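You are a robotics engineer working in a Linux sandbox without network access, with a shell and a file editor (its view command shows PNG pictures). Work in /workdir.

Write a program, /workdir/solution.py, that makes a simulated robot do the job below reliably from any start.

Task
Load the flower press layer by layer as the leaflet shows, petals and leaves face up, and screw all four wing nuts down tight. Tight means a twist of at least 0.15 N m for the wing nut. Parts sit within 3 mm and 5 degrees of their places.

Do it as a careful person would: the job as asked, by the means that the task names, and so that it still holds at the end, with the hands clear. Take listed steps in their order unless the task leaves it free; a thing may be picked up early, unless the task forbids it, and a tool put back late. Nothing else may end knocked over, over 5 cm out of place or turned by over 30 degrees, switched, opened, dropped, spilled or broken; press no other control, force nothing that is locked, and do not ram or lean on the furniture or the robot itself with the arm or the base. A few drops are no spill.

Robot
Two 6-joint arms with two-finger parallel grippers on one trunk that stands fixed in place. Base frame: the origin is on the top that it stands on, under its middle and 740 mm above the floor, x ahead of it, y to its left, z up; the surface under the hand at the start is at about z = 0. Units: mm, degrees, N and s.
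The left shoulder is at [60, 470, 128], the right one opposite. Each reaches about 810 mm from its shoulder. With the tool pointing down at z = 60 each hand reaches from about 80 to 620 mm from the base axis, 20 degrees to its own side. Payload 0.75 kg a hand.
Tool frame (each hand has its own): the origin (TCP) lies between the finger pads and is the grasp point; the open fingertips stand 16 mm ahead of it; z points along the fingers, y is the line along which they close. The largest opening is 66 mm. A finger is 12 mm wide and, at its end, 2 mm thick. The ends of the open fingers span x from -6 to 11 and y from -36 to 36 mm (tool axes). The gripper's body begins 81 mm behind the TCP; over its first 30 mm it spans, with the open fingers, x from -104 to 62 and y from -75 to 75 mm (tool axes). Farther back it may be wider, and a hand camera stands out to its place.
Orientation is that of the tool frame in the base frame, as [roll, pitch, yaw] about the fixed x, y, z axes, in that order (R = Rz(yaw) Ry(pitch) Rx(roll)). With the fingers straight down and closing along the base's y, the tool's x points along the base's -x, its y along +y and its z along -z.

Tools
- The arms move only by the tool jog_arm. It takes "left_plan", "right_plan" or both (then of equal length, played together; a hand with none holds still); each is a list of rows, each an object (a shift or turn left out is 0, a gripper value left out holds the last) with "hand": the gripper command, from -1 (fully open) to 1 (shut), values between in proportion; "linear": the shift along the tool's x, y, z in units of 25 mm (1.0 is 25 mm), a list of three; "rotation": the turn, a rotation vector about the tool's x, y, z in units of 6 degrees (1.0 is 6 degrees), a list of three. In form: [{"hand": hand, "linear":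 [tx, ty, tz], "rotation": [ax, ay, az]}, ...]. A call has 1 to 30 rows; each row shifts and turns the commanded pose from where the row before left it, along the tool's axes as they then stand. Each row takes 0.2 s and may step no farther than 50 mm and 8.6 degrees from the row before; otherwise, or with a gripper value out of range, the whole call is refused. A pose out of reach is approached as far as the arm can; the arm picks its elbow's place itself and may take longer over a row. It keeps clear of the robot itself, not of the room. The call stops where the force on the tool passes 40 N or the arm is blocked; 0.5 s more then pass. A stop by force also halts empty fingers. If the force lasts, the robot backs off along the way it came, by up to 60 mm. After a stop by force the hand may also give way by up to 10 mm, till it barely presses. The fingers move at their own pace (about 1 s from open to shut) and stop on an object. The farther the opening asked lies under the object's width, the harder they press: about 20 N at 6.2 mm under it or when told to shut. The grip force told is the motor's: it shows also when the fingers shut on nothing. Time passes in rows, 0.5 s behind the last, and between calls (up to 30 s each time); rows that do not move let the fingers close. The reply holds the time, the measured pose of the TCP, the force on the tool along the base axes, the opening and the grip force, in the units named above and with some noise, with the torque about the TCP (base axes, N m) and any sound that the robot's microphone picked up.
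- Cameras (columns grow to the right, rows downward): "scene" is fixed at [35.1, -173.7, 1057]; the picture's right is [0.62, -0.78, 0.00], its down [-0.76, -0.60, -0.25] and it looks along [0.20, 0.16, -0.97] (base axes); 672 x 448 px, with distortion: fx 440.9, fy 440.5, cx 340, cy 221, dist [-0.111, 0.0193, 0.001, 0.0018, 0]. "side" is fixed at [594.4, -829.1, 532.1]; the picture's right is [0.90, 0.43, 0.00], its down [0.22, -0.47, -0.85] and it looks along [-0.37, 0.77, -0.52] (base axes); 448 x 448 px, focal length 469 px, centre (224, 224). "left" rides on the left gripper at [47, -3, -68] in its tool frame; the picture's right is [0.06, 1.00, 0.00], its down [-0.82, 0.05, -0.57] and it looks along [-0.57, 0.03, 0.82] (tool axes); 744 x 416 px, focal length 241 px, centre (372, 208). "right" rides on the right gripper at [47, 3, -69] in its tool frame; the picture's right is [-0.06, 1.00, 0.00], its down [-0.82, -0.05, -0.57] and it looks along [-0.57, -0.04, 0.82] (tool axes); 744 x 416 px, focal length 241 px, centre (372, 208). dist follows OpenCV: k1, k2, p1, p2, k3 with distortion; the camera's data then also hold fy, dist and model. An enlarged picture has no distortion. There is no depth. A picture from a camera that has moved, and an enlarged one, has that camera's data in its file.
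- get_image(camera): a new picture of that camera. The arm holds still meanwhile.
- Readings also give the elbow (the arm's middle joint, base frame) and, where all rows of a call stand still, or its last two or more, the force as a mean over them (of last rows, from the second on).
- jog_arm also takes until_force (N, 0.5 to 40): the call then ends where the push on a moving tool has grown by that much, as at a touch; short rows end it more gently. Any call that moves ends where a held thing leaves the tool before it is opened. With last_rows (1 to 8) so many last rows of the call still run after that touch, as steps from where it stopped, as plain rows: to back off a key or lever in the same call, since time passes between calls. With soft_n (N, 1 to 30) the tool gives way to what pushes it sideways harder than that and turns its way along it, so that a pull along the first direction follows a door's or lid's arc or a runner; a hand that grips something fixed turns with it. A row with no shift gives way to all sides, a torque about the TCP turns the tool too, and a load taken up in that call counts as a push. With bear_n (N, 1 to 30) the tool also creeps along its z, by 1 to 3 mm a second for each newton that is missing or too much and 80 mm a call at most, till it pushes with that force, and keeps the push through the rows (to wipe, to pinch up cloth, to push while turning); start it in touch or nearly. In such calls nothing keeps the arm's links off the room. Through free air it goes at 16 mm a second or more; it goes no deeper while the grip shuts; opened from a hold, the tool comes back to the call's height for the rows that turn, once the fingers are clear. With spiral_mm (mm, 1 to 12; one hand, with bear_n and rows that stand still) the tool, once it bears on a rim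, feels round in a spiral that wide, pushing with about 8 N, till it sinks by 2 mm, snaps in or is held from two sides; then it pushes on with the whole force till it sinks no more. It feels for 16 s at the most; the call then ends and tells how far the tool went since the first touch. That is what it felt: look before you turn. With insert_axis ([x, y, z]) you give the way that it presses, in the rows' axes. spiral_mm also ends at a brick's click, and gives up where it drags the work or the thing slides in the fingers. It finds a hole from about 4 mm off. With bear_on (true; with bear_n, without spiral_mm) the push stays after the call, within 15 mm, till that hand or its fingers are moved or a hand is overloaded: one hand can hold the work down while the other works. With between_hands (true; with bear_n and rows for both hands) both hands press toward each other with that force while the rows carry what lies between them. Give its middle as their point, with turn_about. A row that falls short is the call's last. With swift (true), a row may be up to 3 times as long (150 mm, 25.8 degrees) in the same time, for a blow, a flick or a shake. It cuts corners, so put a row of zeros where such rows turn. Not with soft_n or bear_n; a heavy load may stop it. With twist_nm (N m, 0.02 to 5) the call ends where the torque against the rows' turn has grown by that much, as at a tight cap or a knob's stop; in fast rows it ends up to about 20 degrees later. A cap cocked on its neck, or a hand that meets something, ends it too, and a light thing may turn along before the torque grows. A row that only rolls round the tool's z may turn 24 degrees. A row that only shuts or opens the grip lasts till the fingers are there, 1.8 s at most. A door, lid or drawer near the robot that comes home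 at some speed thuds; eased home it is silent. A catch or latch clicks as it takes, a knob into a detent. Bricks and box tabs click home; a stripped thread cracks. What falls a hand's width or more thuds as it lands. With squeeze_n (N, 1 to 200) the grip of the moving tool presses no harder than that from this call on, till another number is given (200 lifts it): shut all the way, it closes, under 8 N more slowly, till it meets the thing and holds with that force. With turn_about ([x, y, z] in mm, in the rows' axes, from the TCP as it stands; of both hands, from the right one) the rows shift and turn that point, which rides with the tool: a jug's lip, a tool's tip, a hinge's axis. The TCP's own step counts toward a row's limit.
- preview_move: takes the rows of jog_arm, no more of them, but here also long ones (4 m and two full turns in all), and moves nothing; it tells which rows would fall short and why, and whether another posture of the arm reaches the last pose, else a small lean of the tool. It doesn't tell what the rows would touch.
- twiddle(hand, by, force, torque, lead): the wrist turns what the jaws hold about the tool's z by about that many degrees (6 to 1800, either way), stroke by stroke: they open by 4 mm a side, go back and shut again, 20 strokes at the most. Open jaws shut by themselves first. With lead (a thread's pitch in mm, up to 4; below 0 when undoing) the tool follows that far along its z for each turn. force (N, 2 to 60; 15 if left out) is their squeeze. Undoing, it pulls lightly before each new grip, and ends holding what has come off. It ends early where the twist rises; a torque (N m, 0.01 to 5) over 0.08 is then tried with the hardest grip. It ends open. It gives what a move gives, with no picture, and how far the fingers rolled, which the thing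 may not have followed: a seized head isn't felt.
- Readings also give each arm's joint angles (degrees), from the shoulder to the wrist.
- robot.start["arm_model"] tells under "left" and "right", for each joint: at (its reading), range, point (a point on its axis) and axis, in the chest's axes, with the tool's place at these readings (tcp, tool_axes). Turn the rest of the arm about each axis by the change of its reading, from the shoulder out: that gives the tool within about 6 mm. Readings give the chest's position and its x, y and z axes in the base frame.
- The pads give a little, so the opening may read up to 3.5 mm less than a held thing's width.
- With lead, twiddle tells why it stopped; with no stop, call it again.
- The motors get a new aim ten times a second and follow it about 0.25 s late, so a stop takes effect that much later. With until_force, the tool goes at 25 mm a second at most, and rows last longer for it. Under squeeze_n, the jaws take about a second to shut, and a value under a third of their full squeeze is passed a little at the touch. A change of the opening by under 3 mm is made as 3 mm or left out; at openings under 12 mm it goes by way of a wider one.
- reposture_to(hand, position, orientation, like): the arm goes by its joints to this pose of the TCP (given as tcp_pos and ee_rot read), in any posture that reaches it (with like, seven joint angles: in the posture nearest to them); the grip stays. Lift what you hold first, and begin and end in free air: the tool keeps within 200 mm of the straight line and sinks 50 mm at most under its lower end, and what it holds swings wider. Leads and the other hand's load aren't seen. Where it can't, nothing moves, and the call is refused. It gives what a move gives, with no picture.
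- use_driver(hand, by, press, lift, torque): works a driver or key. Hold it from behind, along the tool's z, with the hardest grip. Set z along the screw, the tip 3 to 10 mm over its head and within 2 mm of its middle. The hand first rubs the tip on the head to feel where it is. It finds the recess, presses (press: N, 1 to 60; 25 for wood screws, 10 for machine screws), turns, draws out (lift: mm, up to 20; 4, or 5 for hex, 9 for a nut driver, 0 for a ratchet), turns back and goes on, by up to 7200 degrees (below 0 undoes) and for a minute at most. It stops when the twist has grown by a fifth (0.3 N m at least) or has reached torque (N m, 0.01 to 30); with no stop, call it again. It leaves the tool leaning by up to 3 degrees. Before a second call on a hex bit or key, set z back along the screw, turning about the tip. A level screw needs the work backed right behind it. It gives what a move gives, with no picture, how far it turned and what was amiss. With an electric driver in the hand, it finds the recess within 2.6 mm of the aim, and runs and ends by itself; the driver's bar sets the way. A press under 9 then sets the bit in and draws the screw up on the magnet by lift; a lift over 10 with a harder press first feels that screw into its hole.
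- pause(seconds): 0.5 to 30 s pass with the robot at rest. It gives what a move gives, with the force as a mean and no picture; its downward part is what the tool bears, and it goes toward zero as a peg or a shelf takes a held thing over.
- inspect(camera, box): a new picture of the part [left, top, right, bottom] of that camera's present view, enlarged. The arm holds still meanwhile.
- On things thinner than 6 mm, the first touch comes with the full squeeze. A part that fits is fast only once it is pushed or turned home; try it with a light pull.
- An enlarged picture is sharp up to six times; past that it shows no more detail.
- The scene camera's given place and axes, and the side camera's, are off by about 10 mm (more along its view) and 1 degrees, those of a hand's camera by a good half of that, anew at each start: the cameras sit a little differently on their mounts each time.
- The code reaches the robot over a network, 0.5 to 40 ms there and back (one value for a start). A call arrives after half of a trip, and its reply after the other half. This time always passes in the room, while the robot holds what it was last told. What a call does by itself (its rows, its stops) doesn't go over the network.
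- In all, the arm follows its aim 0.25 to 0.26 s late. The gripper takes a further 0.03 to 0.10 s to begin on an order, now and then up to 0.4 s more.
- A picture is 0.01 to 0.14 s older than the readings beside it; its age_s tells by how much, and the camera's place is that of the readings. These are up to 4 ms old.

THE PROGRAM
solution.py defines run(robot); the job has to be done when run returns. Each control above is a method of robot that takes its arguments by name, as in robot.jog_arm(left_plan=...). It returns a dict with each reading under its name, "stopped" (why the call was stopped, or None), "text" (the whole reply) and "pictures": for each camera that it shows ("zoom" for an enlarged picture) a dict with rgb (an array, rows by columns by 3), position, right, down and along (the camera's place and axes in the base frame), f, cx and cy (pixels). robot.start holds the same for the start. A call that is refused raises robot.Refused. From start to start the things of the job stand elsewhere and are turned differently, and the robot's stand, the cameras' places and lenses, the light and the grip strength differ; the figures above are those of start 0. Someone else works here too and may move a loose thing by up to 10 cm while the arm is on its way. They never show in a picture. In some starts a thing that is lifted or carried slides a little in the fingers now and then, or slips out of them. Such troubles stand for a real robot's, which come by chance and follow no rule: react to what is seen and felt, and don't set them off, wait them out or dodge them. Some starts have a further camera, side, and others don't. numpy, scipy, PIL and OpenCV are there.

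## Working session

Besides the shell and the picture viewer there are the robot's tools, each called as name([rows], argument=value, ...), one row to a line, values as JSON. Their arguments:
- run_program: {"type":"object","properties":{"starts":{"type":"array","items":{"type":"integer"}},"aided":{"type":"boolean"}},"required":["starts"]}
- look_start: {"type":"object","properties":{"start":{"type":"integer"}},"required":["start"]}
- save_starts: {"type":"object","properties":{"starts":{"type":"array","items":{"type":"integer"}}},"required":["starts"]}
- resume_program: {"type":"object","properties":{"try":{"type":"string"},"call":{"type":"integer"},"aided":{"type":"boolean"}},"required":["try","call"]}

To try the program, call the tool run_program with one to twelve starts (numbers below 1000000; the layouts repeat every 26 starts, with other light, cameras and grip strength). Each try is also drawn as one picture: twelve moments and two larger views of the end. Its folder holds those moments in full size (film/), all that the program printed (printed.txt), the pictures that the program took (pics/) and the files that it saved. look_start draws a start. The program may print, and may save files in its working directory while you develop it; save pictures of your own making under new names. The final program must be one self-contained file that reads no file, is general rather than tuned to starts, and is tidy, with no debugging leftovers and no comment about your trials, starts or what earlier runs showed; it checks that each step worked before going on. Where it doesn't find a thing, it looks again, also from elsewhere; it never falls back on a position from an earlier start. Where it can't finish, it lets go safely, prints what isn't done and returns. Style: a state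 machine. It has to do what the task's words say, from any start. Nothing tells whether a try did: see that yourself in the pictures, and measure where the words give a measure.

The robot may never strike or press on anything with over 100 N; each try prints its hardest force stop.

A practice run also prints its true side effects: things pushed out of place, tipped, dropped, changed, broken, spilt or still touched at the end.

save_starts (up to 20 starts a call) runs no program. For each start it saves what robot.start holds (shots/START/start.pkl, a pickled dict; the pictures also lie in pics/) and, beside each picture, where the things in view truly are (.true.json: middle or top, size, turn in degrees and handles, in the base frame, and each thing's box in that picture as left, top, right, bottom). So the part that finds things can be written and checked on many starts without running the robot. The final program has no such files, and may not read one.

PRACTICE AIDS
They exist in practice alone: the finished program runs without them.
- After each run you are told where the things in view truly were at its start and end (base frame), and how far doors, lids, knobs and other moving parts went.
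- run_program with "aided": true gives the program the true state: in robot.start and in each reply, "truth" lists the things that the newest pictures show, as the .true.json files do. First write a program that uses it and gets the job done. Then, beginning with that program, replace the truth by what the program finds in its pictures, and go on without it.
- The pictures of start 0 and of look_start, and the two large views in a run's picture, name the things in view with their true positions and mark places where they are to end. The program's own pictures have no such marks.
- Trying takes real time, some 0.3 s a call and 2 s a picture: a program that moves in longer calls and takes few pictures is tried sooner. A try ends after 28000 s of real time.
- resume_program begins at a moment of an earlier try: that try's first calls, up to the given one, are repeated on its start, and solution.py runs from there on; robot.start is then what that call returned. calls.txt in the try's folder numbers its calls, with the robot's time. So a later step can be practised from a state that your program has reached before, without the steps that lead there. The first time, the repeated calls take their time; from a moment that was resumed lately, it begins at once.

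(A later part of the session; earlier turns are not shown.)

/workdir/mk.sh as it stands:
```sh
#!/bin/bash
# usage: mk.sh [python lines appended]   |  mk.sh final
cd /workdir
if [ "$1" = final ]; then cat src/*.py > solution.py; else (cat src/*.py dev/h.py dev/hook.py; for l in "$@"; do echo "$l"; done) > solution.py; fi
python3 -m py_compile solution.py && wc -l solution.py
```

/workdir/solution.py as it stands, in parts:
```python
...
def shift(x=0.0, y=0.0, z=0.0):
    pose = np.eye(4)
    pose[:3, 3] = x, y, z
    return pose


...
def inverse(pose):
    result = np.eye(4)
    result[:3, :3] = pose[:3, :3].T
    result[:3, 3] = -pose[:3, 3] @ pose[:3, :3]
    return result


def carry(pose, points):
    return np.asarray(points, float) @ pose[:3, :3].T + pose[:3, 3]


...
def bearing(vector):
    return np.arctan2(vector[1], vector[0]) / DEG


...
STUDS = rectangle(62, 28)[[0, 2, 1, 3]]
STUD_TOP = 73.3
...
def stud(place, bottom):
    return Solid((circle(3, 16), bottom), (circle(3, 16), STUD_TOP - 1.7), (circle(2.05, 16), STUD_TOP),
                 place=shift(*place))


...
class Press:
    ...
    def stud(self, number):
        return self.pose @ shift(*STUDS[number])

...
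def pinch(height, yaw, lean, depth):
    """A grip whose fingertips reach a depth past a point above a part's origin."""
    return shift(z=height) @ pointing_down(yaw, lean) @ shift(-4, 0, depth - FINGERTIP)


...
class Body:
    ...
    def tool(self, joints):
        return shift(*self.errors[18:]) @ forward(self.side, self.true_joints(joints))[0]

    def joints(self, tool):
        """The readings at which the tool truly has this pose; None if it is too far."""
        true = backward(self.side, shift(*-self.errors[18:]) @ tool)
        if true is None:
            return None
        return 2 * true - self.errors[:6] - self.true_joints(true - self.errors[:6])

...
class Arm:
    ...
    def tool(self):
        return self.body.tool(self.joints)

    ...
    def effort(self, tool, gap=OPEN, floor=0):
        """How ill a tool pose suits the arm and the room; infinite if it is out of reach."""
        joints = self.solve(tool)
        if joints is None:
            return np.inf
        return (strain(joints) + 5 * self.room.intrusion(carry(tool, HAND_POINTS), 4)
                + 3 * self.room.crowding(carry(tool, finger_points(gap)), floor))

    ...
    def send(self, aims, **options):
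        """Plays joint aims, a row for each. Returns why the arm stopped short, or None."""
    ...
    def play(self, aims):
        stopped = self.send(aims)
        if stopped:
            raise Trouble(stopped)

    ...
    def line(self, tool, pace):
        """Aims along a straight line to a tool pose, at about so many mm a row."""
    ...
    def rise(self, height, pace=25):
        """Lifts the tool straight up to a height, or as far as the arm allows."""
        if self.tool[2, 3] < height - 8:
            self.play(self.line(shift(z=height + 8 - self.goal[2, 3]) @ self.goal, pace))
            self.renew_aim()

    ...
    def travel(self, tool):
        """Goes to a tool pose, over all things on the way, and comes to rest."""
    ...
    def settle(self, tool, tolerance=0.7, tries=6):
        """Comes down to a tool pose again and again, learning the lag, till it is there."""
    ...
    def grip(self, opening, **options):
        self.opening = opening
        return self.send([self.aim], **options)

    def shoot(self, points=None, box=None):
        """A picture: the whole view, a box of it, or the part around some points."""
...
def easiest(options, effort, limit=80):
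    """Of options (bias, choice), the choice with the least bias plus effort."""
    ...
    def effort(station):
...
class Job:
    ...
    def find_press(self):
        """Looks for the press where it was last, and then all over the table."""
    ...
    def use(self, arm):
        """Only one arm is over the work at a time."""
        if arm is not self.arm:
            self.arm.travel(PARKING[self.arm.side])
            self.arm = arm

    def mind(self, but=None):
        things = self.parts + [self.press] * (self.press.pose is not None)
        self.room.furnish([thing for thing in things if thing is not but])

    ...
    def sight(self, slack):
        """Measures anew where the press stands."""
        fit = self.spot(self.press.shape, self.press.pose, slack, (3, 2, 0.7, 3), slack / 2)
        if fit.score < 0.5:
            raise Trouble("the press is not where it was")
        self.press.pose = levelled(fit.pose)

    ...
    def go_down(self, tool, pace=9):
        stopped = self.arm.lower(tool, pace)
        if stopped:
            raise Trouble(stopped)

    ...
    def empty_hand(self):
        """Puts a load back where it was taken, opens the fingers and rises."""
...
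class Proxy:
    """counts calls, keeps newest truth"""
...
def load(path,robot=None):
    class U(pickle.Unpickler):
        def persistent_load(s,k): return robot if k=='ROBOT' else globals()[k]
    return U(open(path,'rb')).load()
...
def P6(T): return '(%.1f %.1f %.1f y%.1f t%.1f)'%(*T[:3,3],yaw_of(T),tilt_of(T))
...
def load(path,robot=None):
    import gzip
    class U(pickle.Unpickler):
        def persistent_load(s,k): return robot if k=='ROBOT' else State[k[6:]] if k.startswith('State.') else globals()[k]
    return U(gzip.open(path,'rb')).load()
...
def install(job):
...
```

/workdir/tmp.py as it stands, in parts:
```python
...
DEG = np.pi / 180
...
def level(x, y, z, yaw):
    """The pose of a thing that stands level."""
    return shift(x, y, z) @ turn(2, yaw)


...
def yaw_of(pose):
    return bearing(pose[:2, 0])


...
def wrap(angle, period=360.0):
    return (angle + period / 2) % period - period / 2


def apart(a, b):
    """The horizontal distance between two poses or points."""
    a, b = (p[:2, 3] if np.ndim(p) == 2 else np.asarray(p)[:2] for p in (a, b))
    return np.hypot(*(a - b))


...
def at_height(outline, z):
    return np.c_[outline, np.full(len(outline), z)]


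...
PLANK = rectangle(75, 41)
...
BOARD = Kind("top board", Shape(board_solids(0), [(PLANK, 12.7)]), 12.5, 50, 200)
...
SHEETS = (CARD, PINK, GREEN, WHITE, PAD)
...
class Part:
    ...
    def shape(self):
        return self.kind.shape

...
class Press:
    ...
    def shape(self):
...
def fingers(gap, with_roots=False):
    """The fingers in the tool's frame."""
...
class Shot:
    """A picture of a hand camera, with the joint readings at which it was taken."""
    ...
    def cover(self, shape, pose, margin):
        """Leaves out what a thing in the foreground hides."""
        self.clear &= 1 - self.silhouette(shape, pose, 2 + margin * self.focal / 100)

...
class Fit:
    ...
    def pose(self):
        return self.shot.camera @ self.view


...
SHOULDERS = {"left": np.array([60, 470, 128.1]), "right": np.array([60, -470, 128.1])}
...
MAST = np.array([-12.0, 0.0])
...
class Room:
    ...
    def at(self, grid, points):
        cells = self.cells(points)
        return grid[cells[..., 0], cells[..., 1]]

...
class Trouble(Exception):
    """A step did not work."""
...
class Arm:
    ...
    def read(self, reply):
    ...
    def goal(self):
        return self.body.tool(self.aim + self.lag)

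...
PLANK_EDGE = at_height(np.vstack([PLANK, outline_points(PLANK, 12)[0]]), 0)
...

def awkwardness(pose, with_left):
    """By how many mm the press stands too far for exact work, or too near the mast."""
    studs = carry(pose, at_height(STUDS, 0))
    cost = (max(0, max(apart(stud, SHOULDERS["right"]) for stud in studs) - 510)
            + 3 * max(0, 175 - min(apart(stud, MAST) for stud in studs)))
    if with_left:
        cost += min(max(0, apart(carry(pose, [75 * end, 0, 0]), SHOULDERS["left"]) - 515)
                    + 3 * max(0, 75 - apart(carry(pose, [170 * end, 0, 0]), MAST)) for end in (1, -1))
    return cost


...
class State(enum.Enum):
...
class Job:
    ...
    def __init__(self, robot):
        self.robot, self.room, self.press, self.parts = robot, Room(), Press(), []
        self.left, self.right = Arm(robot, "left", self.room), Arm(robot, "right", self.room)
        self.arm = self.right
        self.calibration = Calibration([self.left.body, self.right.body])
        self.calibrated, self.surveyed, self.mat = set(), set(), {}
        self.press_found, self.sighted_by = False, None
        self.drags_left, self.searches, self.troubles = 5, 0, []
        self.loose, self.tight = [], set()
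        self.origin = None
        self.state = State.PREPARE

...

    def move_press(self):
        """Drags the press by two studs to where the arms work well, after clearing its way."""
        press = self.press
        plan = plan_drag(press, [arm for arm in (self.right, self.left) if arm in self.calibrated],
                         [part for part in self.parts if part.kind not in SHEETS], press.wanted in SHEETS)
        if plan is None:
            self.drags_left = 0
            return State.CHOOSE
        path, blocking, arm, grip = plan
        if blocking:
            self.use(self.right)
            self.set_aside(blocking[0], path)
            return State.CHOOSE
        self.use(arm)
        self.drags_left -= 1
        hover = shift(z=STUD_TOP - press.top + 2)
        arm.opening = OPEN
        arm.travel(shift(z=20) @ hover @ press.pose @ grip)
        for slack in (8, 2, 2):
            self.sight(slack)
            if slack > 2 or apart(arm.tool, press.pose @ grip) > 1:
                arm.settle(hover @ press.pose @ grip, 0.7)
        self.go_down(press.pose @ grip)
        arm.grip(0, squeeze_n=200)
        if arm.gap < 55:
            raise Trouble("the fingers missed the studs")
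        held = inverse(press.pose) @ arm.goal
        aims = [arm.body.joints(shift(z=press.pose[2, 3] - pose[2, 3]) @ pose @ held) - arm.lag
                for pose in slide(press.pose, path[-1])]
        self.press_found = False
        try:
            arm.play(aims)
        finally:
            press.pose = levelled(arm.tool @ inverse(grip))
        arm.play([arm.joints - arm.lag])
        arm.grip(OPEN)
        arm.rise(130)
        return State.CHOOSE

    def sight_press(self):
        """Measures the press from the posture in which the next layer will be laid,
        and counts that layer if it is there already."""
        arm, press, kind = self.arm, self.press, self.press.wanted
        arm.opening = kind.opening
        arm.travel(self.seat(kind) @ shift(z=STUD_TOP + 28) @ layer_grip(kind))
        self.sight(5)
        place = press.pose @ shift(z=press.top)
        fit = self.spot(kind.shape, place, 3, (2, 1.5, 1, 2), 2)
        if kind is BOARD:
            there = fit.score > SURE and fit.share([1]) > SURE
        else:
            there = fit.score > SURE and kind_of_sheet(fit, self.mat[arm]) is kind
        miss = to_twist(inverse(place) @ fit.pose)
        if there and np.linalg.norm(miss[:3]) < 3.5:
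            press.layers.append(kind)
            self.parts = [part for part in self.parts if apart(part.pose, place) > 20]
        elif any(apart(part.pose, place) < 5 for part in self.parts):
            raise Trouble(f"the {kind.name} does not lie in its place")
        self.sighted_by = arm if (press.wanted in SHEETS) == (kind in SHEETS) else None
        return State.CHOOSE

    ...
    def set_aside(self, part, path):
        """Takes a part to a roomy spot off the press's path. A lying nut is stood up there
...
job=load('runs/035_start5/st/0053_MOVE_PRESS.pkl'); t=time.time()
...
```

```bash
cd /workdir && ls runs/036_start0/st | head; cat > dev/d1.py <<'EOF'
def pull(job,number,way,across=0,squeeze=200,pieces=3,h=11):
    arm,press=job.arm,job.press
    job.mind()
    before=press.pose
    options=[(0,yaw) for yaw in (bearing(way)+90+across,bearing(way)-90+across)]
    def tool_for(yaw): return shift(*press.stud(number)[:3,3]) @ pinch(press.top+h,yaw,0,4)
    yaw=easiest(options,lambda yaw: arm.effort(tool_for(yaw),floor=80)+abs(arm.body.joints(tool_for(yaw))[5])/30,300)
    hover=shift(z=STUD_TOP-press.top+2)
    arm.opening=26
    arm.travel(shift(z=20)@hover@tool_for(yaw))
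    job.sight(8)
    arm.settle(hover@tool_for(yaw),0.7)
    job.sight(2)
    before=press.pose
    job.go_down(tool_for(yaw))
    print('  miss',carry(inverse(arm.tool),tool_for(yaw)[:3,3]),'F0',arm.force)
    arm.grip(0,squeeze_n=squeeze)
    g=arm.goal; t0=arm.tool
    for k in range(1,pieces+1):
        st=arm.send(arm.line(shift(*np.r_[way,0]*k/pieces)@g,10))
        print('  piece',k,'gap',arm.gap,'F',arm.force,'moved',arm.tool[:3,3]-t0[:3,3],st)
        arm.shoot()
        if st: break
    arm.play([arm.joints-arm.lag])
    arm.grip(26)
    arm.rise(130)
    job.find_press()
    print('stud',number,'way',way,'before',P6(before),'after',P6(press.pose),'stud moved',(press.stud(number)-before@shift(*STUDS[number]))[:2,3], 'arm',(before@shift(*STUDS[number]))[:2,3]-before[:2,3])
def run(robot):
    robot=Proxy(robot,55); job=load('/workdir/runs/036_start0/st/0055_MOVE_PRESS.pkl',robot); install(job)
    job.use(job.right)
    for number,way,across in ((0,(0,-50),0),(0,(-10,80),0),(1,(-50,0),0),(2,(60,0),0),(0,(-60,0),90),(1,(0,-50),90)):
        try: pull(job,number,np.array(way,float),across)
        except Trouble as e: print('trouble',e); job.empty_hand(); job.find_press()
EOF
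./mk.sh && cat dev/d1.py >> solution.py; python3 -c "
import numpy as np
print(np.array([(62,-28),(62,28),(-62,28),(-62,-28)])[[0,2,1,3]])"
```

```text
0002_PREPARE.pkl
0010_FIND_PRESS.pkl
0013_CALIBRATE.pkl
0030_SURVEY.pkl
0055_MOVE_PRESS.pkl
0068_RECOVER.pkl
0071_FIND_PRESS.pkl
0075_SURVEY.pkl
0099_MOVE_PRESS.pkl
0112_RECOVER.pkl
1976 solution.py
[[ 62 -28]
 [-62  28]
 [ 62  28]
 [-62 -28]]
```

resume_program(try="036_start0", call=55, aided=true)

```text
start 0: the program ran to its end; ended at 280 s after 137 calls; force stops 0; side effects: none; picture: runs/037_start0/film.png
truly, at the start (base frame, mm): press base middle [299.0, -99.0, 37.0], turned -4.0 degrees; press card middle [181.0, 56.0, 18.0], turned 9.0 degrees; blotter middle [338.0, 177.0, 17.0], turned 9.0 degrees; press card middle [165.0, 144.0, 18.0], turned 11.0 degrees; blotter middle [305.0, 354.0, 17.0], turned 12.0 degrees; press card middle [148.0, 233.0, 18.0], turned 12.0 degrees; blotter middle [354.0, 88.0, 17.0], turned 12.0 degrees; press card middle [132.0, 321.0, 18.0], turned 9.0 degrees; press pad middle [321.0, 265.0, 19.0], turned 11.0 degrees; top board middle [465.0, -259.0, 19.0], turned -82.0 degrees; collar middle [464.0, -47.0, 5.0], turned -123.0 degrees; collar middle [186.0, -185.0, 5.0], turned -80.0 degrees; collar middle [292.0, -318.0, 5.0], turned -16.0 degrees; collar middle [274.0, -276.0, 5.0], turned -7.0 degrees; wing nut middle [129.0, -61.0, 7.0], turned 88.0 degrees; wing nut middle [191.0, -244.0, 7.0], turned -99.0 degrees
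truly, at the end (base frame, mm): press base middle [276.0, -64.0, 37.0], turned -8.0 degrees; press card middle [181.0, 56.0, 18.0], turned 9.0 degrees; blotter middle [338.0, 177.0, 17.0], turned 9.0 degrees; press card middle [165.0, 144.0, 18.0], turned 11.0 degrees; blotter middle [305.0, 354.0, 17.0], turned 12.0 degrees; press card middle [148.0, 233.0, 18.0], turned 12.0 degrees; blotter middle [354.0, 88.0, 17.0], turned 12.0 degrees; press card middle [132.0, 321.0, 18.0], turned 9.0 degrees; press pad middle [321.0, 265.0, 19.0], turned 11.0 degrees; top board middle [465.0, -259.0, 19.0], turned -82.0 degrees; collar middle [464.0, -47.0, 5.0], turned -123.0 degrees; collar middle [186.0, -185.0, 5.0], turned -80.0 degrees; collar middle [292.0, -318.0, 5.0], turned -16.0 degrees; collar middle [274.0, -276.0, 5.0], turned -7.0 degrees; wing nut middle [129.0, -61.0, 7.0], turned 88.0 degrees; wing nut middle [191.0, -244.0, 7.0], turned -99.0 degrees
  miss [ 0.91 -0.44 -0.08] F0 [1.7 0.7 4. ]
  piece 1 gap 5.2 F [ 6.7 11.1  1.2] moved [ -5.11 -11.27  -5.4 ] None
  piece 2 gap 5.2 F [ 5.2 13.   0.9] moved [ -8.25 -23.62  -5.46] None
  piece 3 gap 5.2 F [ 3.9 11.4 -0.3] moved [-10.61 -37.42  -5.29] None
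stud 0 way [  0. -50.] before (291.9 -97.1 -0.1 y-4.3 t0.0) after (295.1 -118.8 0.0 y-21.1 t0.0) stud moved [ -8.79 -37.57] arm [ 59.72 -32.58]
  miss [-0.02  0.07  1.67] F0 [1.1 0.5 3.7]
  piece 1 gap 5.5 F [-4.7 -9.7  1. ] moved [ 2.77 14.38 -4.78] None
  piece 2 gap 5.2 F [-3.2 -9.8 -0.2] moved [-0.4  39.76 -7.01] None
  piece 3 gap 5.2 F [ -3.5 -10.8   0.3] moved [-1.69 67.52 -7.5 ] None
stud 0 way [-10.  80.] before (294.3 -118.9 1.9 y-21.3 t0.0) after (278.5 -67.7 0.0 y-4.2 t0.0) stud moved [-3.58 67.26] arm [ 47.62 -48.58]
  miss [-0.24  0.81 -3.17] F0 [ 0.  -0.3  2.4]
  piece 1 gap 5.2 F [ 9.2 12.2  2.8] moved [-0.86 -1.14 -0.46] None
  piece 2 gap 5.5 F [9.7 6.7 1.5] moved [-11.02  -5.59  -4.24] None
  piece 3 gap 5.5 F [8.6 3.9 2. ] moved [-25.35  -6.28  -4.16] None
stud 1 way [-50.   0.] before (279.2 -69.1 -0.2 y-4.4 t0.0) after (252.3 -60.8 0.0 y5.2 t0.0) stud moved [-31.45  -2.06] arm [-59.68  32.66]
  miss [ 1.19  1.24 -0.12] F0 [0.5 1.9 3. ]
  piece 1 gap 5.5 F [-12.1 -14.3   2. ] moved [ 4.16  3.29 -2.09] None
  piece 2 gap 5.5 F [ -9.5 -10.6  -0.1] moved [20.68  6.53 -5.05] None
  piece 3 gap 5.5 F [-12.2 -10.9  -0.9] moved [39.69  6.97 -4.86] None
stud 2 way [60.  0.] before (253.2 -62.2 -0.2 y4.9 t0.0) after (289.7 -46.6 0.0 y-5.8 t0.0) stud moved [41.66  3.98] arm [59.36 33.24]
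  miss [-0.88  0.31  1.1 ] F0 [1.2 0.8 3.3]
  piece 1 gap 5.2 F [11.7 11.6  3.1] moved [-7.24 -4.91 -4.65] None
  piece 2 gap 5.2 F [13.2  7.7  1.4] moved [-19.78 -11.09  -6.18] None
  piece 3 gap 3.5 F [12.   6.8  1.2] moved [-38.46 -13.26  -6.3 ] None
stud 0 way [-60.   0.] before (290.5 -46.8 -0.1 y-6.0 t0.0) after (269.0 -48.4 0.0 y-18.5 t0.0) stud moved [-30.33 -13.42] arm [ 58.72 -34.35]
  miss [0.32 0.63 2.73] F0 [-0.5  0.9  3.4]
  piece 1 gap 5.2 F [ 3.5 14.9  4.4] moved [ -3.16 -11.24  -5.53] None
  piece 2 gap 3.5 F [ 2.5 15.4  0.1] moved [ -6.86 -27.08  -9.04] None
  piece 3 gap 0.0 F [ 0.7  0.  -0.8] moved [ -8.48 -45.7   -9.08] stopped in row 4 (right hand): the held thing left the tool; the commanded pose is now the measured one
stud 1 way [  0. -50.] before (269.6 -49.7 -0.5 y-18.6 t0.0) after (265.6 -62.5 0.0 y-8.1 t0.0) stud moved [-11.68 -22.73] arm [-49.84  46.3 ]
```

```bash
cd /workdir && python3 - <<'EOF'
s=open('src/g_plan.py').read()
a=s.index('def awkwardness')
new='''def awkwardness(pose, with_left, margin=0):
    """By how many mm the press stands too far for exact work, or too near the mast."""
    studs = carry(pose, at_height(STUDS, 0))
    cost = (max(0, max(apart(stud, SHOULDERS["right"]) for stud in studs) - 515 + margin)
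            + 3 * max(0, 170 + margin - min(apart(stud, MAST) for stud in studs)))
    if with_left:
        cost += min(max(0, apart(carry(pose, [75 * end, 0, 0]), SHOULDERS["left"]) - 520 + margin)
                    + 3 * max(0, 70 + margin - apart(carry(pose, [170 * end, 0, 0]), MAST)) for end in (1, -1))
    return cost


class Pull:
    """One stud is pulled straight to a point, and the press trails it."""

    TRAIL = 126.0

    def __init__(self, pose, number, station):
        self.number = number
        self.start, self.end = (carry(place, [*STUDS[number], 0]) for place in (pose, station))
        way, length = self.end - self.start, apart(self.start, self.end)
        first = wrap(bearing(self.start - pose[:3, 3]) - bearing(way))
        self.path = []
        for share in np.linspace(0, 1, 2 + int(length / 15))[1:]:
            angle = 2 * np.arctan(np.tan(first * DEG / 2) * np.exp(-share * length / self.TRAIL)) / DEG
            self.path.append(level(*(self.start + way * share), yaw_of(pose) + angle - first) @ shift(*-STUDS[number]))
        self.length, self.arm, self.grip = length, None, None

    def choose_grip(self, arms, height):
        """Returns the effort of the best grip. The stud only holds if the fingers close along the pull."""
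        grips = [(arm, pinch(height, bearing(self.end - self.start) + side, lean, 4), abs(lean) / 10)
                 for arm in arms for side in (90, -90) for lean in (0, 20, -20)]
        efforts = [bias + max(arm.effort(shift(*point) @ grip, floor=STUD_TOP + 1) for point in (self.start, self.end))
                   for arm, grip, bias in grips]
        self.arm, self.grip, _ = grips[np.argmin(efforts)]
        return min(efforts)


def plan_drag(press, arms, parts, with_left):
    """The best pulls that take the press to a better place, and the parts in their way."""
    room, plans, options = arms[0].room, {}, []

    def clearance(pose):
        return room.at(room.space, carry(pose, PLANK_EDGE)).min()

    margin, present = min(16, clearance(press.pose) - 1), awkwardness(press.pose, with_left, 10)
    for x, y, swing in itertools.product(range(180, 361, 15), range(-200, 21, 15), range(-90, 91, 15)):
        station = level(x, y, 0, yaw_of(press.pose) + swing)
        cost = awkwardness(station, with_left, 10)
        if cost < present - 5 and clearance(station) > margin:
            options += [(cost + apart(station, press.pose) / 30 + abs(swing) / 15, (station, k)) for k in range(4)]

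    def effort(option):
        station, number = option
        pulls = [Pull(press.pose, number, station)]
        while len(pulls) < 3:
            pull = max((Pull(pulls[-1].path[-1], k, station) for k in range(4)), key=lambda pull: pull.length)
            if pull.length < 10:
                break
            pulls.append(pull)
        path = [pose for pull in pulls for pose in pull.path]
        if pulls[0].length < 10 or min(map(clearance, path)) < margin:
            return np.inf
        plans[id(option)] = pulls, [part for part in parts if in_the_way(part, path)]
        return (sum(2 + pull.choose_grip(arms, press.top + 15) / 3 for pull in pulls)
                + 3 * len(plans[id(option)][1]) + max(0, awkwardness(path[-1], with_left) - awkwardness(station, with_left)))

    return plans[id(easiest(options, effort, 300))]


def in_the_way(part, path):
    """Whether a part is too near the press somewhere on a path."""
    points = carry(part.pose, PLANK_EDGE if part.kind is BOARD else part.shape.corners)
    return any(np.maximum(abs(carry(inverse(pose), points)[:, :2]) - PLANK[1], 0).sum(1).min() < 16 for pose in path)
'''
open('src/g_plan.py','w').write(s[:a]+new)
s=open('src/h_job.py').read()
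a=s.index('    def move_press'); b=s.index('    def sight_press')
new='''    def move_press(self):
        """Pulls the press by a stud toward where the arms work well, after clearing its way."""
        press = self.press
        try:
            pulls, blocking = plan_drag(press, [arm for arm in (self.right, self.left) if arm in self.calibrated],
                                        [part for part in self.parts if part.kind not in SHEETS], press.wanted in SHEETS)
        except Trouble:
            self.drags_left = 0
            return State.CHOOSE
        if blocking:
            self.use(self.right)
            self.set_aside(blocking[0], [pose for pull in pulls for pose in pull.path])
            return State.CHOOSE
        pull, arm = pulls[0], pulls[0].arm
        self.use(arm)
        self.drags_left -= 1

        def on_stud(height):
            return shift(*press.stud(pull.number)[:2, 3], height) @ pull.grip

        arm.opening = 26
        arm.travel(on_stud(STUD_TOP - press.top + 20))
        for slack in (8, 2, 2):
            self.sight(slack)
            if slack > 2 or apart(arm.tool, on_stud(0)) > 1.2:
                arm.settle(on_stud(STUD_TOP - press.top), 0.8)
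        self.go_down(on_stud(0))
        arm.grip(0, squeeze_n=200)
        if arm.gap < 3:
            raise Trouble("the fingers missed the stud")
        self.press_found, held = False, arm.tool
        way = pull.end - pull.start
        for share in np.r_[np.linspace(0, 1, 2 + int(pull.length / 25))[1:], 1, 1]:
            trailing = arm.goal[:3, 3] - arm.tool[:3, 3]
            if np.linalg.norm(trailing) > 35 or arm.send(arm.line(shift(*(way * share + 0.8 * trailing)) @ held, 12)):
                break
        press.pose = Pull(press.pose, pull.number, shift(*(arm.tool - held)[:2, 3]) @ press.pose).path[-1]
        arm.play([arm.joints - arm.lag] * 2)
        arm.grip(26)
        arm.rise(130)
        return State.CHOOSE

'''
s=s[:a]+new+s[b:]
s=s.replace('self.drags_left, self.searches, self.troubles = 5, 0, []','self.drags_left, self.searches, self.troubles = 10, 0, []')
open('src/h_job.py','w').write(s)
EOF
./mk.sh && cat > dev/d2.py <<'EOF'
for k in (0,1,2,3,4,5,7,12,15,22,23,25):
    fs=sorted(glob.glob(f'/workdir/runs/036_start{k}/st/*MOVE_PRESS.pkl'))
    if not fs: print(k,'none'); continue
    job=load(fs[0]); job.mind(); t=time.time()
    try:
        pulls,bl=plan_drag(job.press,[a for a in (job.right,job.left) if a in job.calibrated],[p for p in job.parts if p.kind not in SHEETS],True)
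        print(k,os.path.basename(fs[0]),P6(job.press.pose),'awk %.0f'%awkwardness(job.press.pose,True),'->',[(p.number,p.arm.side,int(p.length),P6(p.path[-1]),int(p.choose_grip([p.arm],37))) for p in pulls],'awk %.0f'%awkwardness(pulls[-1].path[-1],True),[(b.kind.name,P6(b.pose)) for b in bl],'%.1fs'%(time.time()-t))
    except Trouble as e: print(k,'trouble',e,time.time()-t)
EOF
cat solution.py dev/d2.py > tmp.py && python3 tmp.py
```

```text
1986 solution.py
0 0055_MOVE_PRESS.pkl (291.6 -97.5 0.0 y-4.1 t0.0) awk 64 -> [(3, 'right', 87, '(239.6 -67.0 0.0 y-35.8 t0.0)', 0)] awk 0 [] 0.4s
1 0056_MOVE_PRESS.pkl (403.2 -33.2 0.0 y18.5 t0.0) awk 181 -> [(3, 'right', 154, '(269.8 -41.1 0.0 y-19.0 t0.0)', 0), (2, 'right', 17, '(270.0 -49.3 0.0 y-27.1 t0.0)', 0)] awk 0 [('collar', '(203.3 -60.0 0.5 y0.0 t0.1)')] 2.4s
2 0083_MOVE_PRESS.pkl (302.8 71.4 0.0 y11.2 t0.0) awk 138 -> [(1, 'left', 206, '(195.0 -50.0 0.0 y71.2 t0.0)', 3)] awk 0 [] 3.3s
3 0057_MOVE_PRESS.pkl (376.3 -109.7 0.0 y107.3 t0.0) awk 89 -> [(2, 'right', 124, '(270.5 -60.0 0.0 y128.7 t0.0)', 0), (3, 'right', 50, '(256.3 -78.9 0.0 y105.9 t0.0)', 0)] awk 0 [('collar', '(278.7 -134.9 0.4 y-0.0 t0.1)')] 1.5s
4 0084_MOVE_PRESS.pkl (336.6 74.8 0.0 y158.9 t0.0) awk 133 -> [(2, 'left', 146, '(228.7 -1.1 0.0 y-170.6 t0.0)', 0), (3, 'right', 71, '(239.9 -33.1 0.0 y157.3 t0.0)', 2)] awk 0 [('collar', '(273.5 -86.7 0.3 y-0.0 t0.1)')] 2.8s
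5 0054_MOVE_PRESS.pkl (430.4 -230.4 0.0 y4.5 t0.0) awk 246 -> [(3, 'right', 283, '(256.7 -78.3 0.0 y-68.5 t0.0)', 0)] awk 0 [('wing nut', '(259.7 -195.4 6.6 y-177.9 t90.4)'), ('collar', '(402.3 -143.6 -0.0 y0.0 t0.0)')] 3.9s
7 0089_MOVE_PRESS.pkl (129.1 -63.1 0.0 y101.1 t0.0) awk 204 -> [(0, 'right', 80, '(177.4 -46.8 0.0 y69.2 t0.0)', 0), (1, 'right', 74, '(208.1 -64.6 0.0 y102.7 t0.0)', 0)] awk 0 [] 1.5s
12 0082_MOVE_PRESS.pkl (308.2 29.6 0.0 y120.6 t0.0) awk 101 -> [(0, 'left', 125, '(275.9 -32.4 0.0 y173.3 t0.0)', 0), (1, 'right', 120, '(225.3 -65.0 0.0 y120.4 t0.0)', 0)] awk 0 [('collar', '(263.2 -108.8 0.5 y-0.0 t0.1)')] 3.4s
15 0056_MOVE_PRESS.pkl (404.3 -149.3 0.0 y95.2 t0.0) awk 137 -> [(1, 'right', 192, '(270.6 -139.2 0.0 y28.6 t0.0)', 0), (0, 'right', 149, '(222.4 -79.0 0.0 y92.9 t0.0)', 0)] awk 0 [('collar', '(265.9 -28.5 -0.4 y0.0 t0.1)'), ('wing nut', '(320.3 -173.9 7.0 y-15.9 t88.8)')] 0.6s
22 0053_MOVE_PRESS.pkl (311.0 -135.0 0.0 y98.4 t0.0) awk 63 -> [(1, 'right', 136, '(222.9 -142.3 0.0 y46.8 t0.0)', 0), (0, 'right', 85, '(196.6 -110.9 0.0 y84.9 t0.0)', 0)] awk 6 [('wing nut', '(118.8 -159.1 7.3 y104.1 t89.7)'), ('wing nut', '(148.1 -224.3 6.7 y165.8 t90.2)'), ('wing nut', '(179.6 -88.8 7.3 y-159.0 t89.3)')] 0.2s
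23 0056_MOVE_PRESS.pkl (434.6 -158.1 0.0 y60.8 t0.0) awk 217 -> [(0, 'right', 247, '(307.4 -66.0 0.0 y152.7 t0.0)', 2), (1, 'right', 108, '(256.0 -80.2 0.0 y104.9 t0.0)', 0)] awk 0 [('wing nut', '(226.6 -110.6 6.7 y29.5 t90.1)'), ('collar', '(286.4 -126.3 0.6 y-0.0 t0.1)')] 4.2s
25 0079_MOVE_PRESS.pkl (395.4 64.7 0.0 y9.3 t0.0) awk 179 -> [(3, 'left', 179, '(234.0 -11.0 0.0 y0.3 t0.0)', 0), (2, 'right', 49, '(239.9 -33.3 0.0 y-22.1 t0.0)', 2)] awk 0 [('wing nut', '(212.6 -49.6 6.6 y108.0 t89.5)'), ('collar', '(248.6 38.8 -1.1 y0.0 t0.2)'), ('wing nut', '(307.4 -57.9 6.8 y128.7 t89.0)')] 5.4s
```

```bash
cd /workdir && cat > dev/l0.py <<'EOF'
def load_shot(path):
    d=pickle.load(open(path,'rb'))
    rgb=cv2.imdecode(d['png'],1)
    s=Shot(dict(rgb=rgb,f=d['focal'],cx=d['middle'][0]+.5,cy=d['middle'][1]+.5),d['joints'],d['camera'])
    s.cover(fingers(d['gap'],True),d['tool'],1); s.n=d['n']; s.d=d
    return s
def shots_of(run,state,side=None):
    for f in sorted(glob.glob(f'/workdir/runs/{run}/sh/*.pkl')):
        d=pickle.load(open(f,'rb'))
        if d['state']==state and side in (None,d['side']): yield f
EOF
cat > dev/d3.py <<'EOF'
ims=[]
for run in sorted(glob.glob('/workdir/runs/03[56]_*')):
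    run=os.path.basename(run)
    fs=list(shots_of(run,'SURVEY','left'))
    print(run,[os.path.basename(f) for f in fs])
    if run in('035_start9','036_start0'):
        for f in fs[:4]: ims.append(load_shot(f).rgb[...,::-1])
M=np.vstack([np.hstack(ims[i:i+2]) for i in range(0,len(ims),2)])
cv2.imwrite('v/a.jpg',M)
EOF
cat solution.py dev/l0.py dev/d3.py > tmp.py && python3 tmp.py; grep -h -A0 'parts.*card' runs/03[56]_*/trace.txt | cut -c1-600
```

```text
035_start5 ['0306.pkl', '0308.pkl', '0310.pkl', '0312.pkl']
035_start9 ['0126.pkl', '0128.pkl', '0130.pkl', '0132.pkl']
036_start0 ['0290.pkl', '0292.pkl', '0294.pkl', '0296.pkl']
036_start1 ['0295.pkl', '0297.pkl', '0299.pkl', '0301.pkl']
036_start12 ['0076.pkl', '0078.pkl', '0080.pkl', '0082.pkl']
036_start15 []
036_start2 ['0077.pkl', '0079.pkl', '0081.pkl', '0083.pkl', '0101.pkl', '0103.pkl', '0105.pkl', '0107.pkl', '0125.pkl', '0127.pkl', '0129.pkl', '0131.pkl', '0151.pkl', '0153.pkl', '0155.pkl', '0157.pkl']
036_start22 ['0323.pkl', '0325.pkl', '0327.pkl', '0329.pkl']
036_start23 ['0331.pkl', '0333.pkl', '0335.pkl', '0337.pkl']
036_start25 ['0073.pkl', '0075.pkl', '0077.pkl', '0079.pkl', '0156.pkl', '0158.pkl', '0160.pkl', '0162.pkl', '0180.pkl', '0182.pkl', '0184.pkl', '0186.pkl', '0203.pkl', '0205.pkl', '0207.pkl', '0209.pkl']
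036_start3 ['0230.pkl', '0232.pkl', '0234.pkl', '0236.pkl']
036_start4 ['0078.pkl', '0080.pkl', '0082.pkl', '0084.pkl', '0104.pkl', '0106.pkl', '0108.pkl', '0110.pkl', '0151.pkl', '0153.pkl', '0155.pkl', '0157.pkl', '0178.pkl', '0180.pkl', '0182.pkl', '0184.pkl']
036_start5 []
036_start7 ['0278.pkl', '0280.pkl', '0282.pkl', '0284.pkl']
[312 464s] parts card(194.5 211.9 16.2 y162.8 t0.0) white blotter(363.5 162.8 16.7 y165.8 t0.0) pink blotter(388.5 249.6 15.8 y162.8 t0.0) green blotter(437.0 422.6 15.5 y165.8 t0.0) pad(413.8 336.6 15.9 y164.3 t0.0) card(219.2 297.9 16.9 y164.4 t0.0) card(243.5 384.5 16.4 y165.9 t0.0)
--
[132 234s] parts card(232.3 102.8 17.2 y7.4 t0.0) white blotter(405.3 131.2 17.9 y10.3 t0.0) pad(568.0 57.7 16.0 y93.0 t0.0) pink blotter(390.7 220.9 16.4 y7.4 t0.0) card(203.7 280.8 17.7 y10.4 t0.0) card(189.8 369.5 17.3 y7.3 t0.0) card(217.6 191.9 17.0 y9.0 t0.0)
--
[301 440s] parts card(269.4 109.4 17.6 y0.9 t0.0) card(266.1 199.6 16.0 y2.2 t0.0) white blotter(443.8 119.3 18.4 y3.9 t0.0) pink blotter(440.8 208.6 17.0 y0.9 t0.0) green blotter(432.3 389.9 16.4 y3.9 t0.0) pad(436.5 300.4 16.5 y2.6 t0.0) card(257.2 380.7 16.9 y0.9 t0.0) card(260.9 290.9 17.7 y4.0 t0.0)
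--
[82 154s] parts card(250.8 211.5 16.6 y174.4 t0.0) pink blotter(432.2 288.4 16.6 y174.3 t0.0) white blotter(424.6 198.2 17.9 y-2.6 t0.0) pad(440.1 377.5 17.2 y175.9 t0.0) card(264.0 390.4 17.7 y-2.6 t0.0) card(257.5 300.8 17.9 y175.9 t0.0)
--
[83 163s] parts card(250.9 330.9 16.0 y173.3 t0.0) card(240.4 241.3 16.2 y171.8 t0.0) white blotter(414.7 220.3 16.8 y174.8 t0.0) pink blotter(425.8 309.9 16.1 y171.8 t0.0) green blotter(446.1 488.3 16.2 y174.8 t0.0) pad(436.5 399.6 16.3 y173.3 t0.0) card(260.6 419.3 16.6 y174.9 t0.0)
--
[107 203s] parts card(240.5 241.3 16.4 y171.8 t0.0) white blotter(414.0 220.7 17.4 y174.9 t0.0) pink blotter(424.4 309.8 18.2 y171.9 t0.0) pad(436.5 399.1 16.8 y173.4 t0.0)
--
[131 244s] parts white blotter(414.7 221.2 16.6 y174.9 t0.0) pink blotter(424.7 309.4 17.5 y171.9 t0.0) green blotter(445.7 487.9 16.3 y174.8 t0.0) pad(436.1 399.8 15.9 y173.2 t0.0) card(250.6 330.6 17.0 y173.5 t0.0) card(240.1 241.3 17.6 y172.0 t0.0) card(271.5 509.5 16.6 y171.9 t0.0)
--
[157 290s] parts card(240.1 241.1 16.3 y171.9 t0.0) card(250.6 330.6 16.0 y173.3 t0.0) white blotter(414.3 220.5 18.2 y174.9 t0.0) pink blotter(425.1 309.7 18.1 y171.8 t0.0) green blotter(446.1 488.0 16.7 y174.8 t0.0) pad(436.1 399.0 17.1 y173.4 t0.0) card(261.0 419.3 17.2 y175.0 t0.0) card(271.5 508.9 16.5 y171.9 t0.0)
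--
[329 516s] parts white blotter(356.4 1.7 17.1 y175.9 t0.0) pink blotter(365.2 90.8 17.1 y172.9 t0.0) pad(377.1 180.9 15.2 y174.3 t0.0) card(208.8 287.3 15.9 y172.8 t0.0)
--
[337 512s] parts card(230.7 216.0 17.6 y175.9 t0.0) card(244.4 395.7 16.9 y174.4 t0.0) card(224.1 126.6 17.9 y174.4 t0.0) card(237.8 305.9 16.6 y-2.7 t0.0) pink blotter(405.6 201.6 19.0 y174.4 t0.0) white blotter(398.9 112.6 19.0 y177.2 t0.0) green blotter(419.8 381.4 16.7 y-2.8 t0.0) pad(414.4 292.3 16.6 y175.7 t0.0)
--
[79 145s] parts card(252.9 229.3 15.9 y177.3 t0.0) white blotter(427.9 225.4 16.8 y0.4 t0.0) pink blotter(430.6 315.8 16.0 y-2.7 t0.0) pad(432.5 405.8 15.8 y-1.1 t0.0) card(255.5 408.8 16.8 y0.5 t0.0) card(253.9 318.9 17.1 y-1.0 t0.0)
--
[162 305s] parts card(252.5 229.2 16.0 y177.3 t0.0) white blotter(428.0 225.6 17.4 y0.4 t0.0) pink blotter(429.2 315.7 18.2 y-2.6 t0.0) green blotter(433.4 495.3 16.3 y0.4 t0.0) pad(432.8 405.7 16.5 y-1.1 t0.0)
--
[186 344s] parts card(252.9 229.1 15.9 y177.3 t0.0) white blotter(427.8 225.3 16.4 y0.4 t0.0) pink blotter(429.7 314.8 17.5 y-2.6 t0.0) green blotter(433.6 494.4 16.2 y0.4 t0.0) pad(432.5 405.9 15.6 y-1.1 t0.0) card(254.1 319.2 16.7 y-0.9 t0.0) card(256.0 409.3 16.0 y0.4 t0.0)
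--
[209 384s] parts card(253.9 319.3 16.0 y-1.1 t0.0) card(252.1 229.2 16.2 y-2.5 t0.0) white blotter(427.6 225.2 17.8 y0.4 t0.0) pink blotter(429.9 315.8 18.0 y-2.6 t0.0) green blotter(433.4 495.3 16.9 y0.4 t0.0) pad(432.2 405.8 17.1 y-1.0 t0.0) card(255.8 409.0 17.1 y0.6 t0.0) card(257.5 499.0 16.5 y-2.5 t0.0)
--
[236 416s] parts card(221.1 269.0 15.7 y172.1 t0.0) card(192.5 91.3 17.5 y169.4 t0.0) card(206.9 180.4 15.8 y170.7 t0.0) green blotter(406.2 333.5 16.3 y172.4 t0.0) pad(392.3 245.1 16.5 y170.9 t0.0) card(233.2 358.3 16.6 y169.4 t0.0)
--
[84 157s] parts card(258.7 233.1 16.1 y0.5 t0.0) pink blotter(431.0 329.3 15.9 y0.5 t0.0) white blotter(433.1 239.0 17.3 y3.7 t0.0) green blotter(423.1 508.9 15.0 y3.6 t0.0) pad(427.1 420.3 14.8 y2.0 t0.0) card(251.3 412.9 16.2 y3.5 t0.0) card(254.5 323.3 16.7 y2.1 t0.0)
--
[110 210s] parts card(258.5 232.5 16.6 y0.6 t0.0) white blotter(432.1 239.1 18.1 y3.7 t0.0) pink blotter(429.2 330.7 18.0 y0.7 t0.0) pad(427.8 420.4 16.0 y2.2 t0.0)
--
[157 301s] parts card(258.7 232.7 16.3 y0.5 t0.0) white blotter(432.9 238.6 16.9 y3.7 t0.0) pink blotter(430.0 329.2 17.1 y0.7 t0.0) pad(427.9 420.3 14.7 y2.0 t0.0) card(247.9 502.9 16.0 y0.5 t0.0) card(254.4 323.4 16.9 y2.2 t0.0)
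--
[184 355s] parts card(258.5 233.1 16.4 y0.5 t0.0) card(255.5 323.2 15.8 y1.9 t0.0) white blotter(433.1 239.7 18.0 y3.7 t0.0) pink blotter(430.0 331.0 17.1 y0.6 t0.0) green blotter(423.6 509.6 15.5 y3.6 t0.0) pad(427.4 420.7 15.7 y2.2 t0.0) card(248.1 503.1 16.1 y0.5 t0.0) card(251.3 413.4 16.5 y3.6 t0.0)
--
[284 466s] parts card(239.2 304.9 15.9 y5.0 t0.0) card(244.6 215.0 16.7 y3.6 t0.0) card(250.1 125.3 17.4 y2.1 t0.0) white blotter(424.9 135.7 17.5 y5.1 t0.0) pink blotter(419.3 225.1 17.4 y2.1 t0.0) green blotter(409.6 404.3 16.8 y5.1 t0.0) pad(415.6 314.4 16.8 y3.7 t0.0) card(233.8 394.6 16.6 y2.1 t0.0)
```

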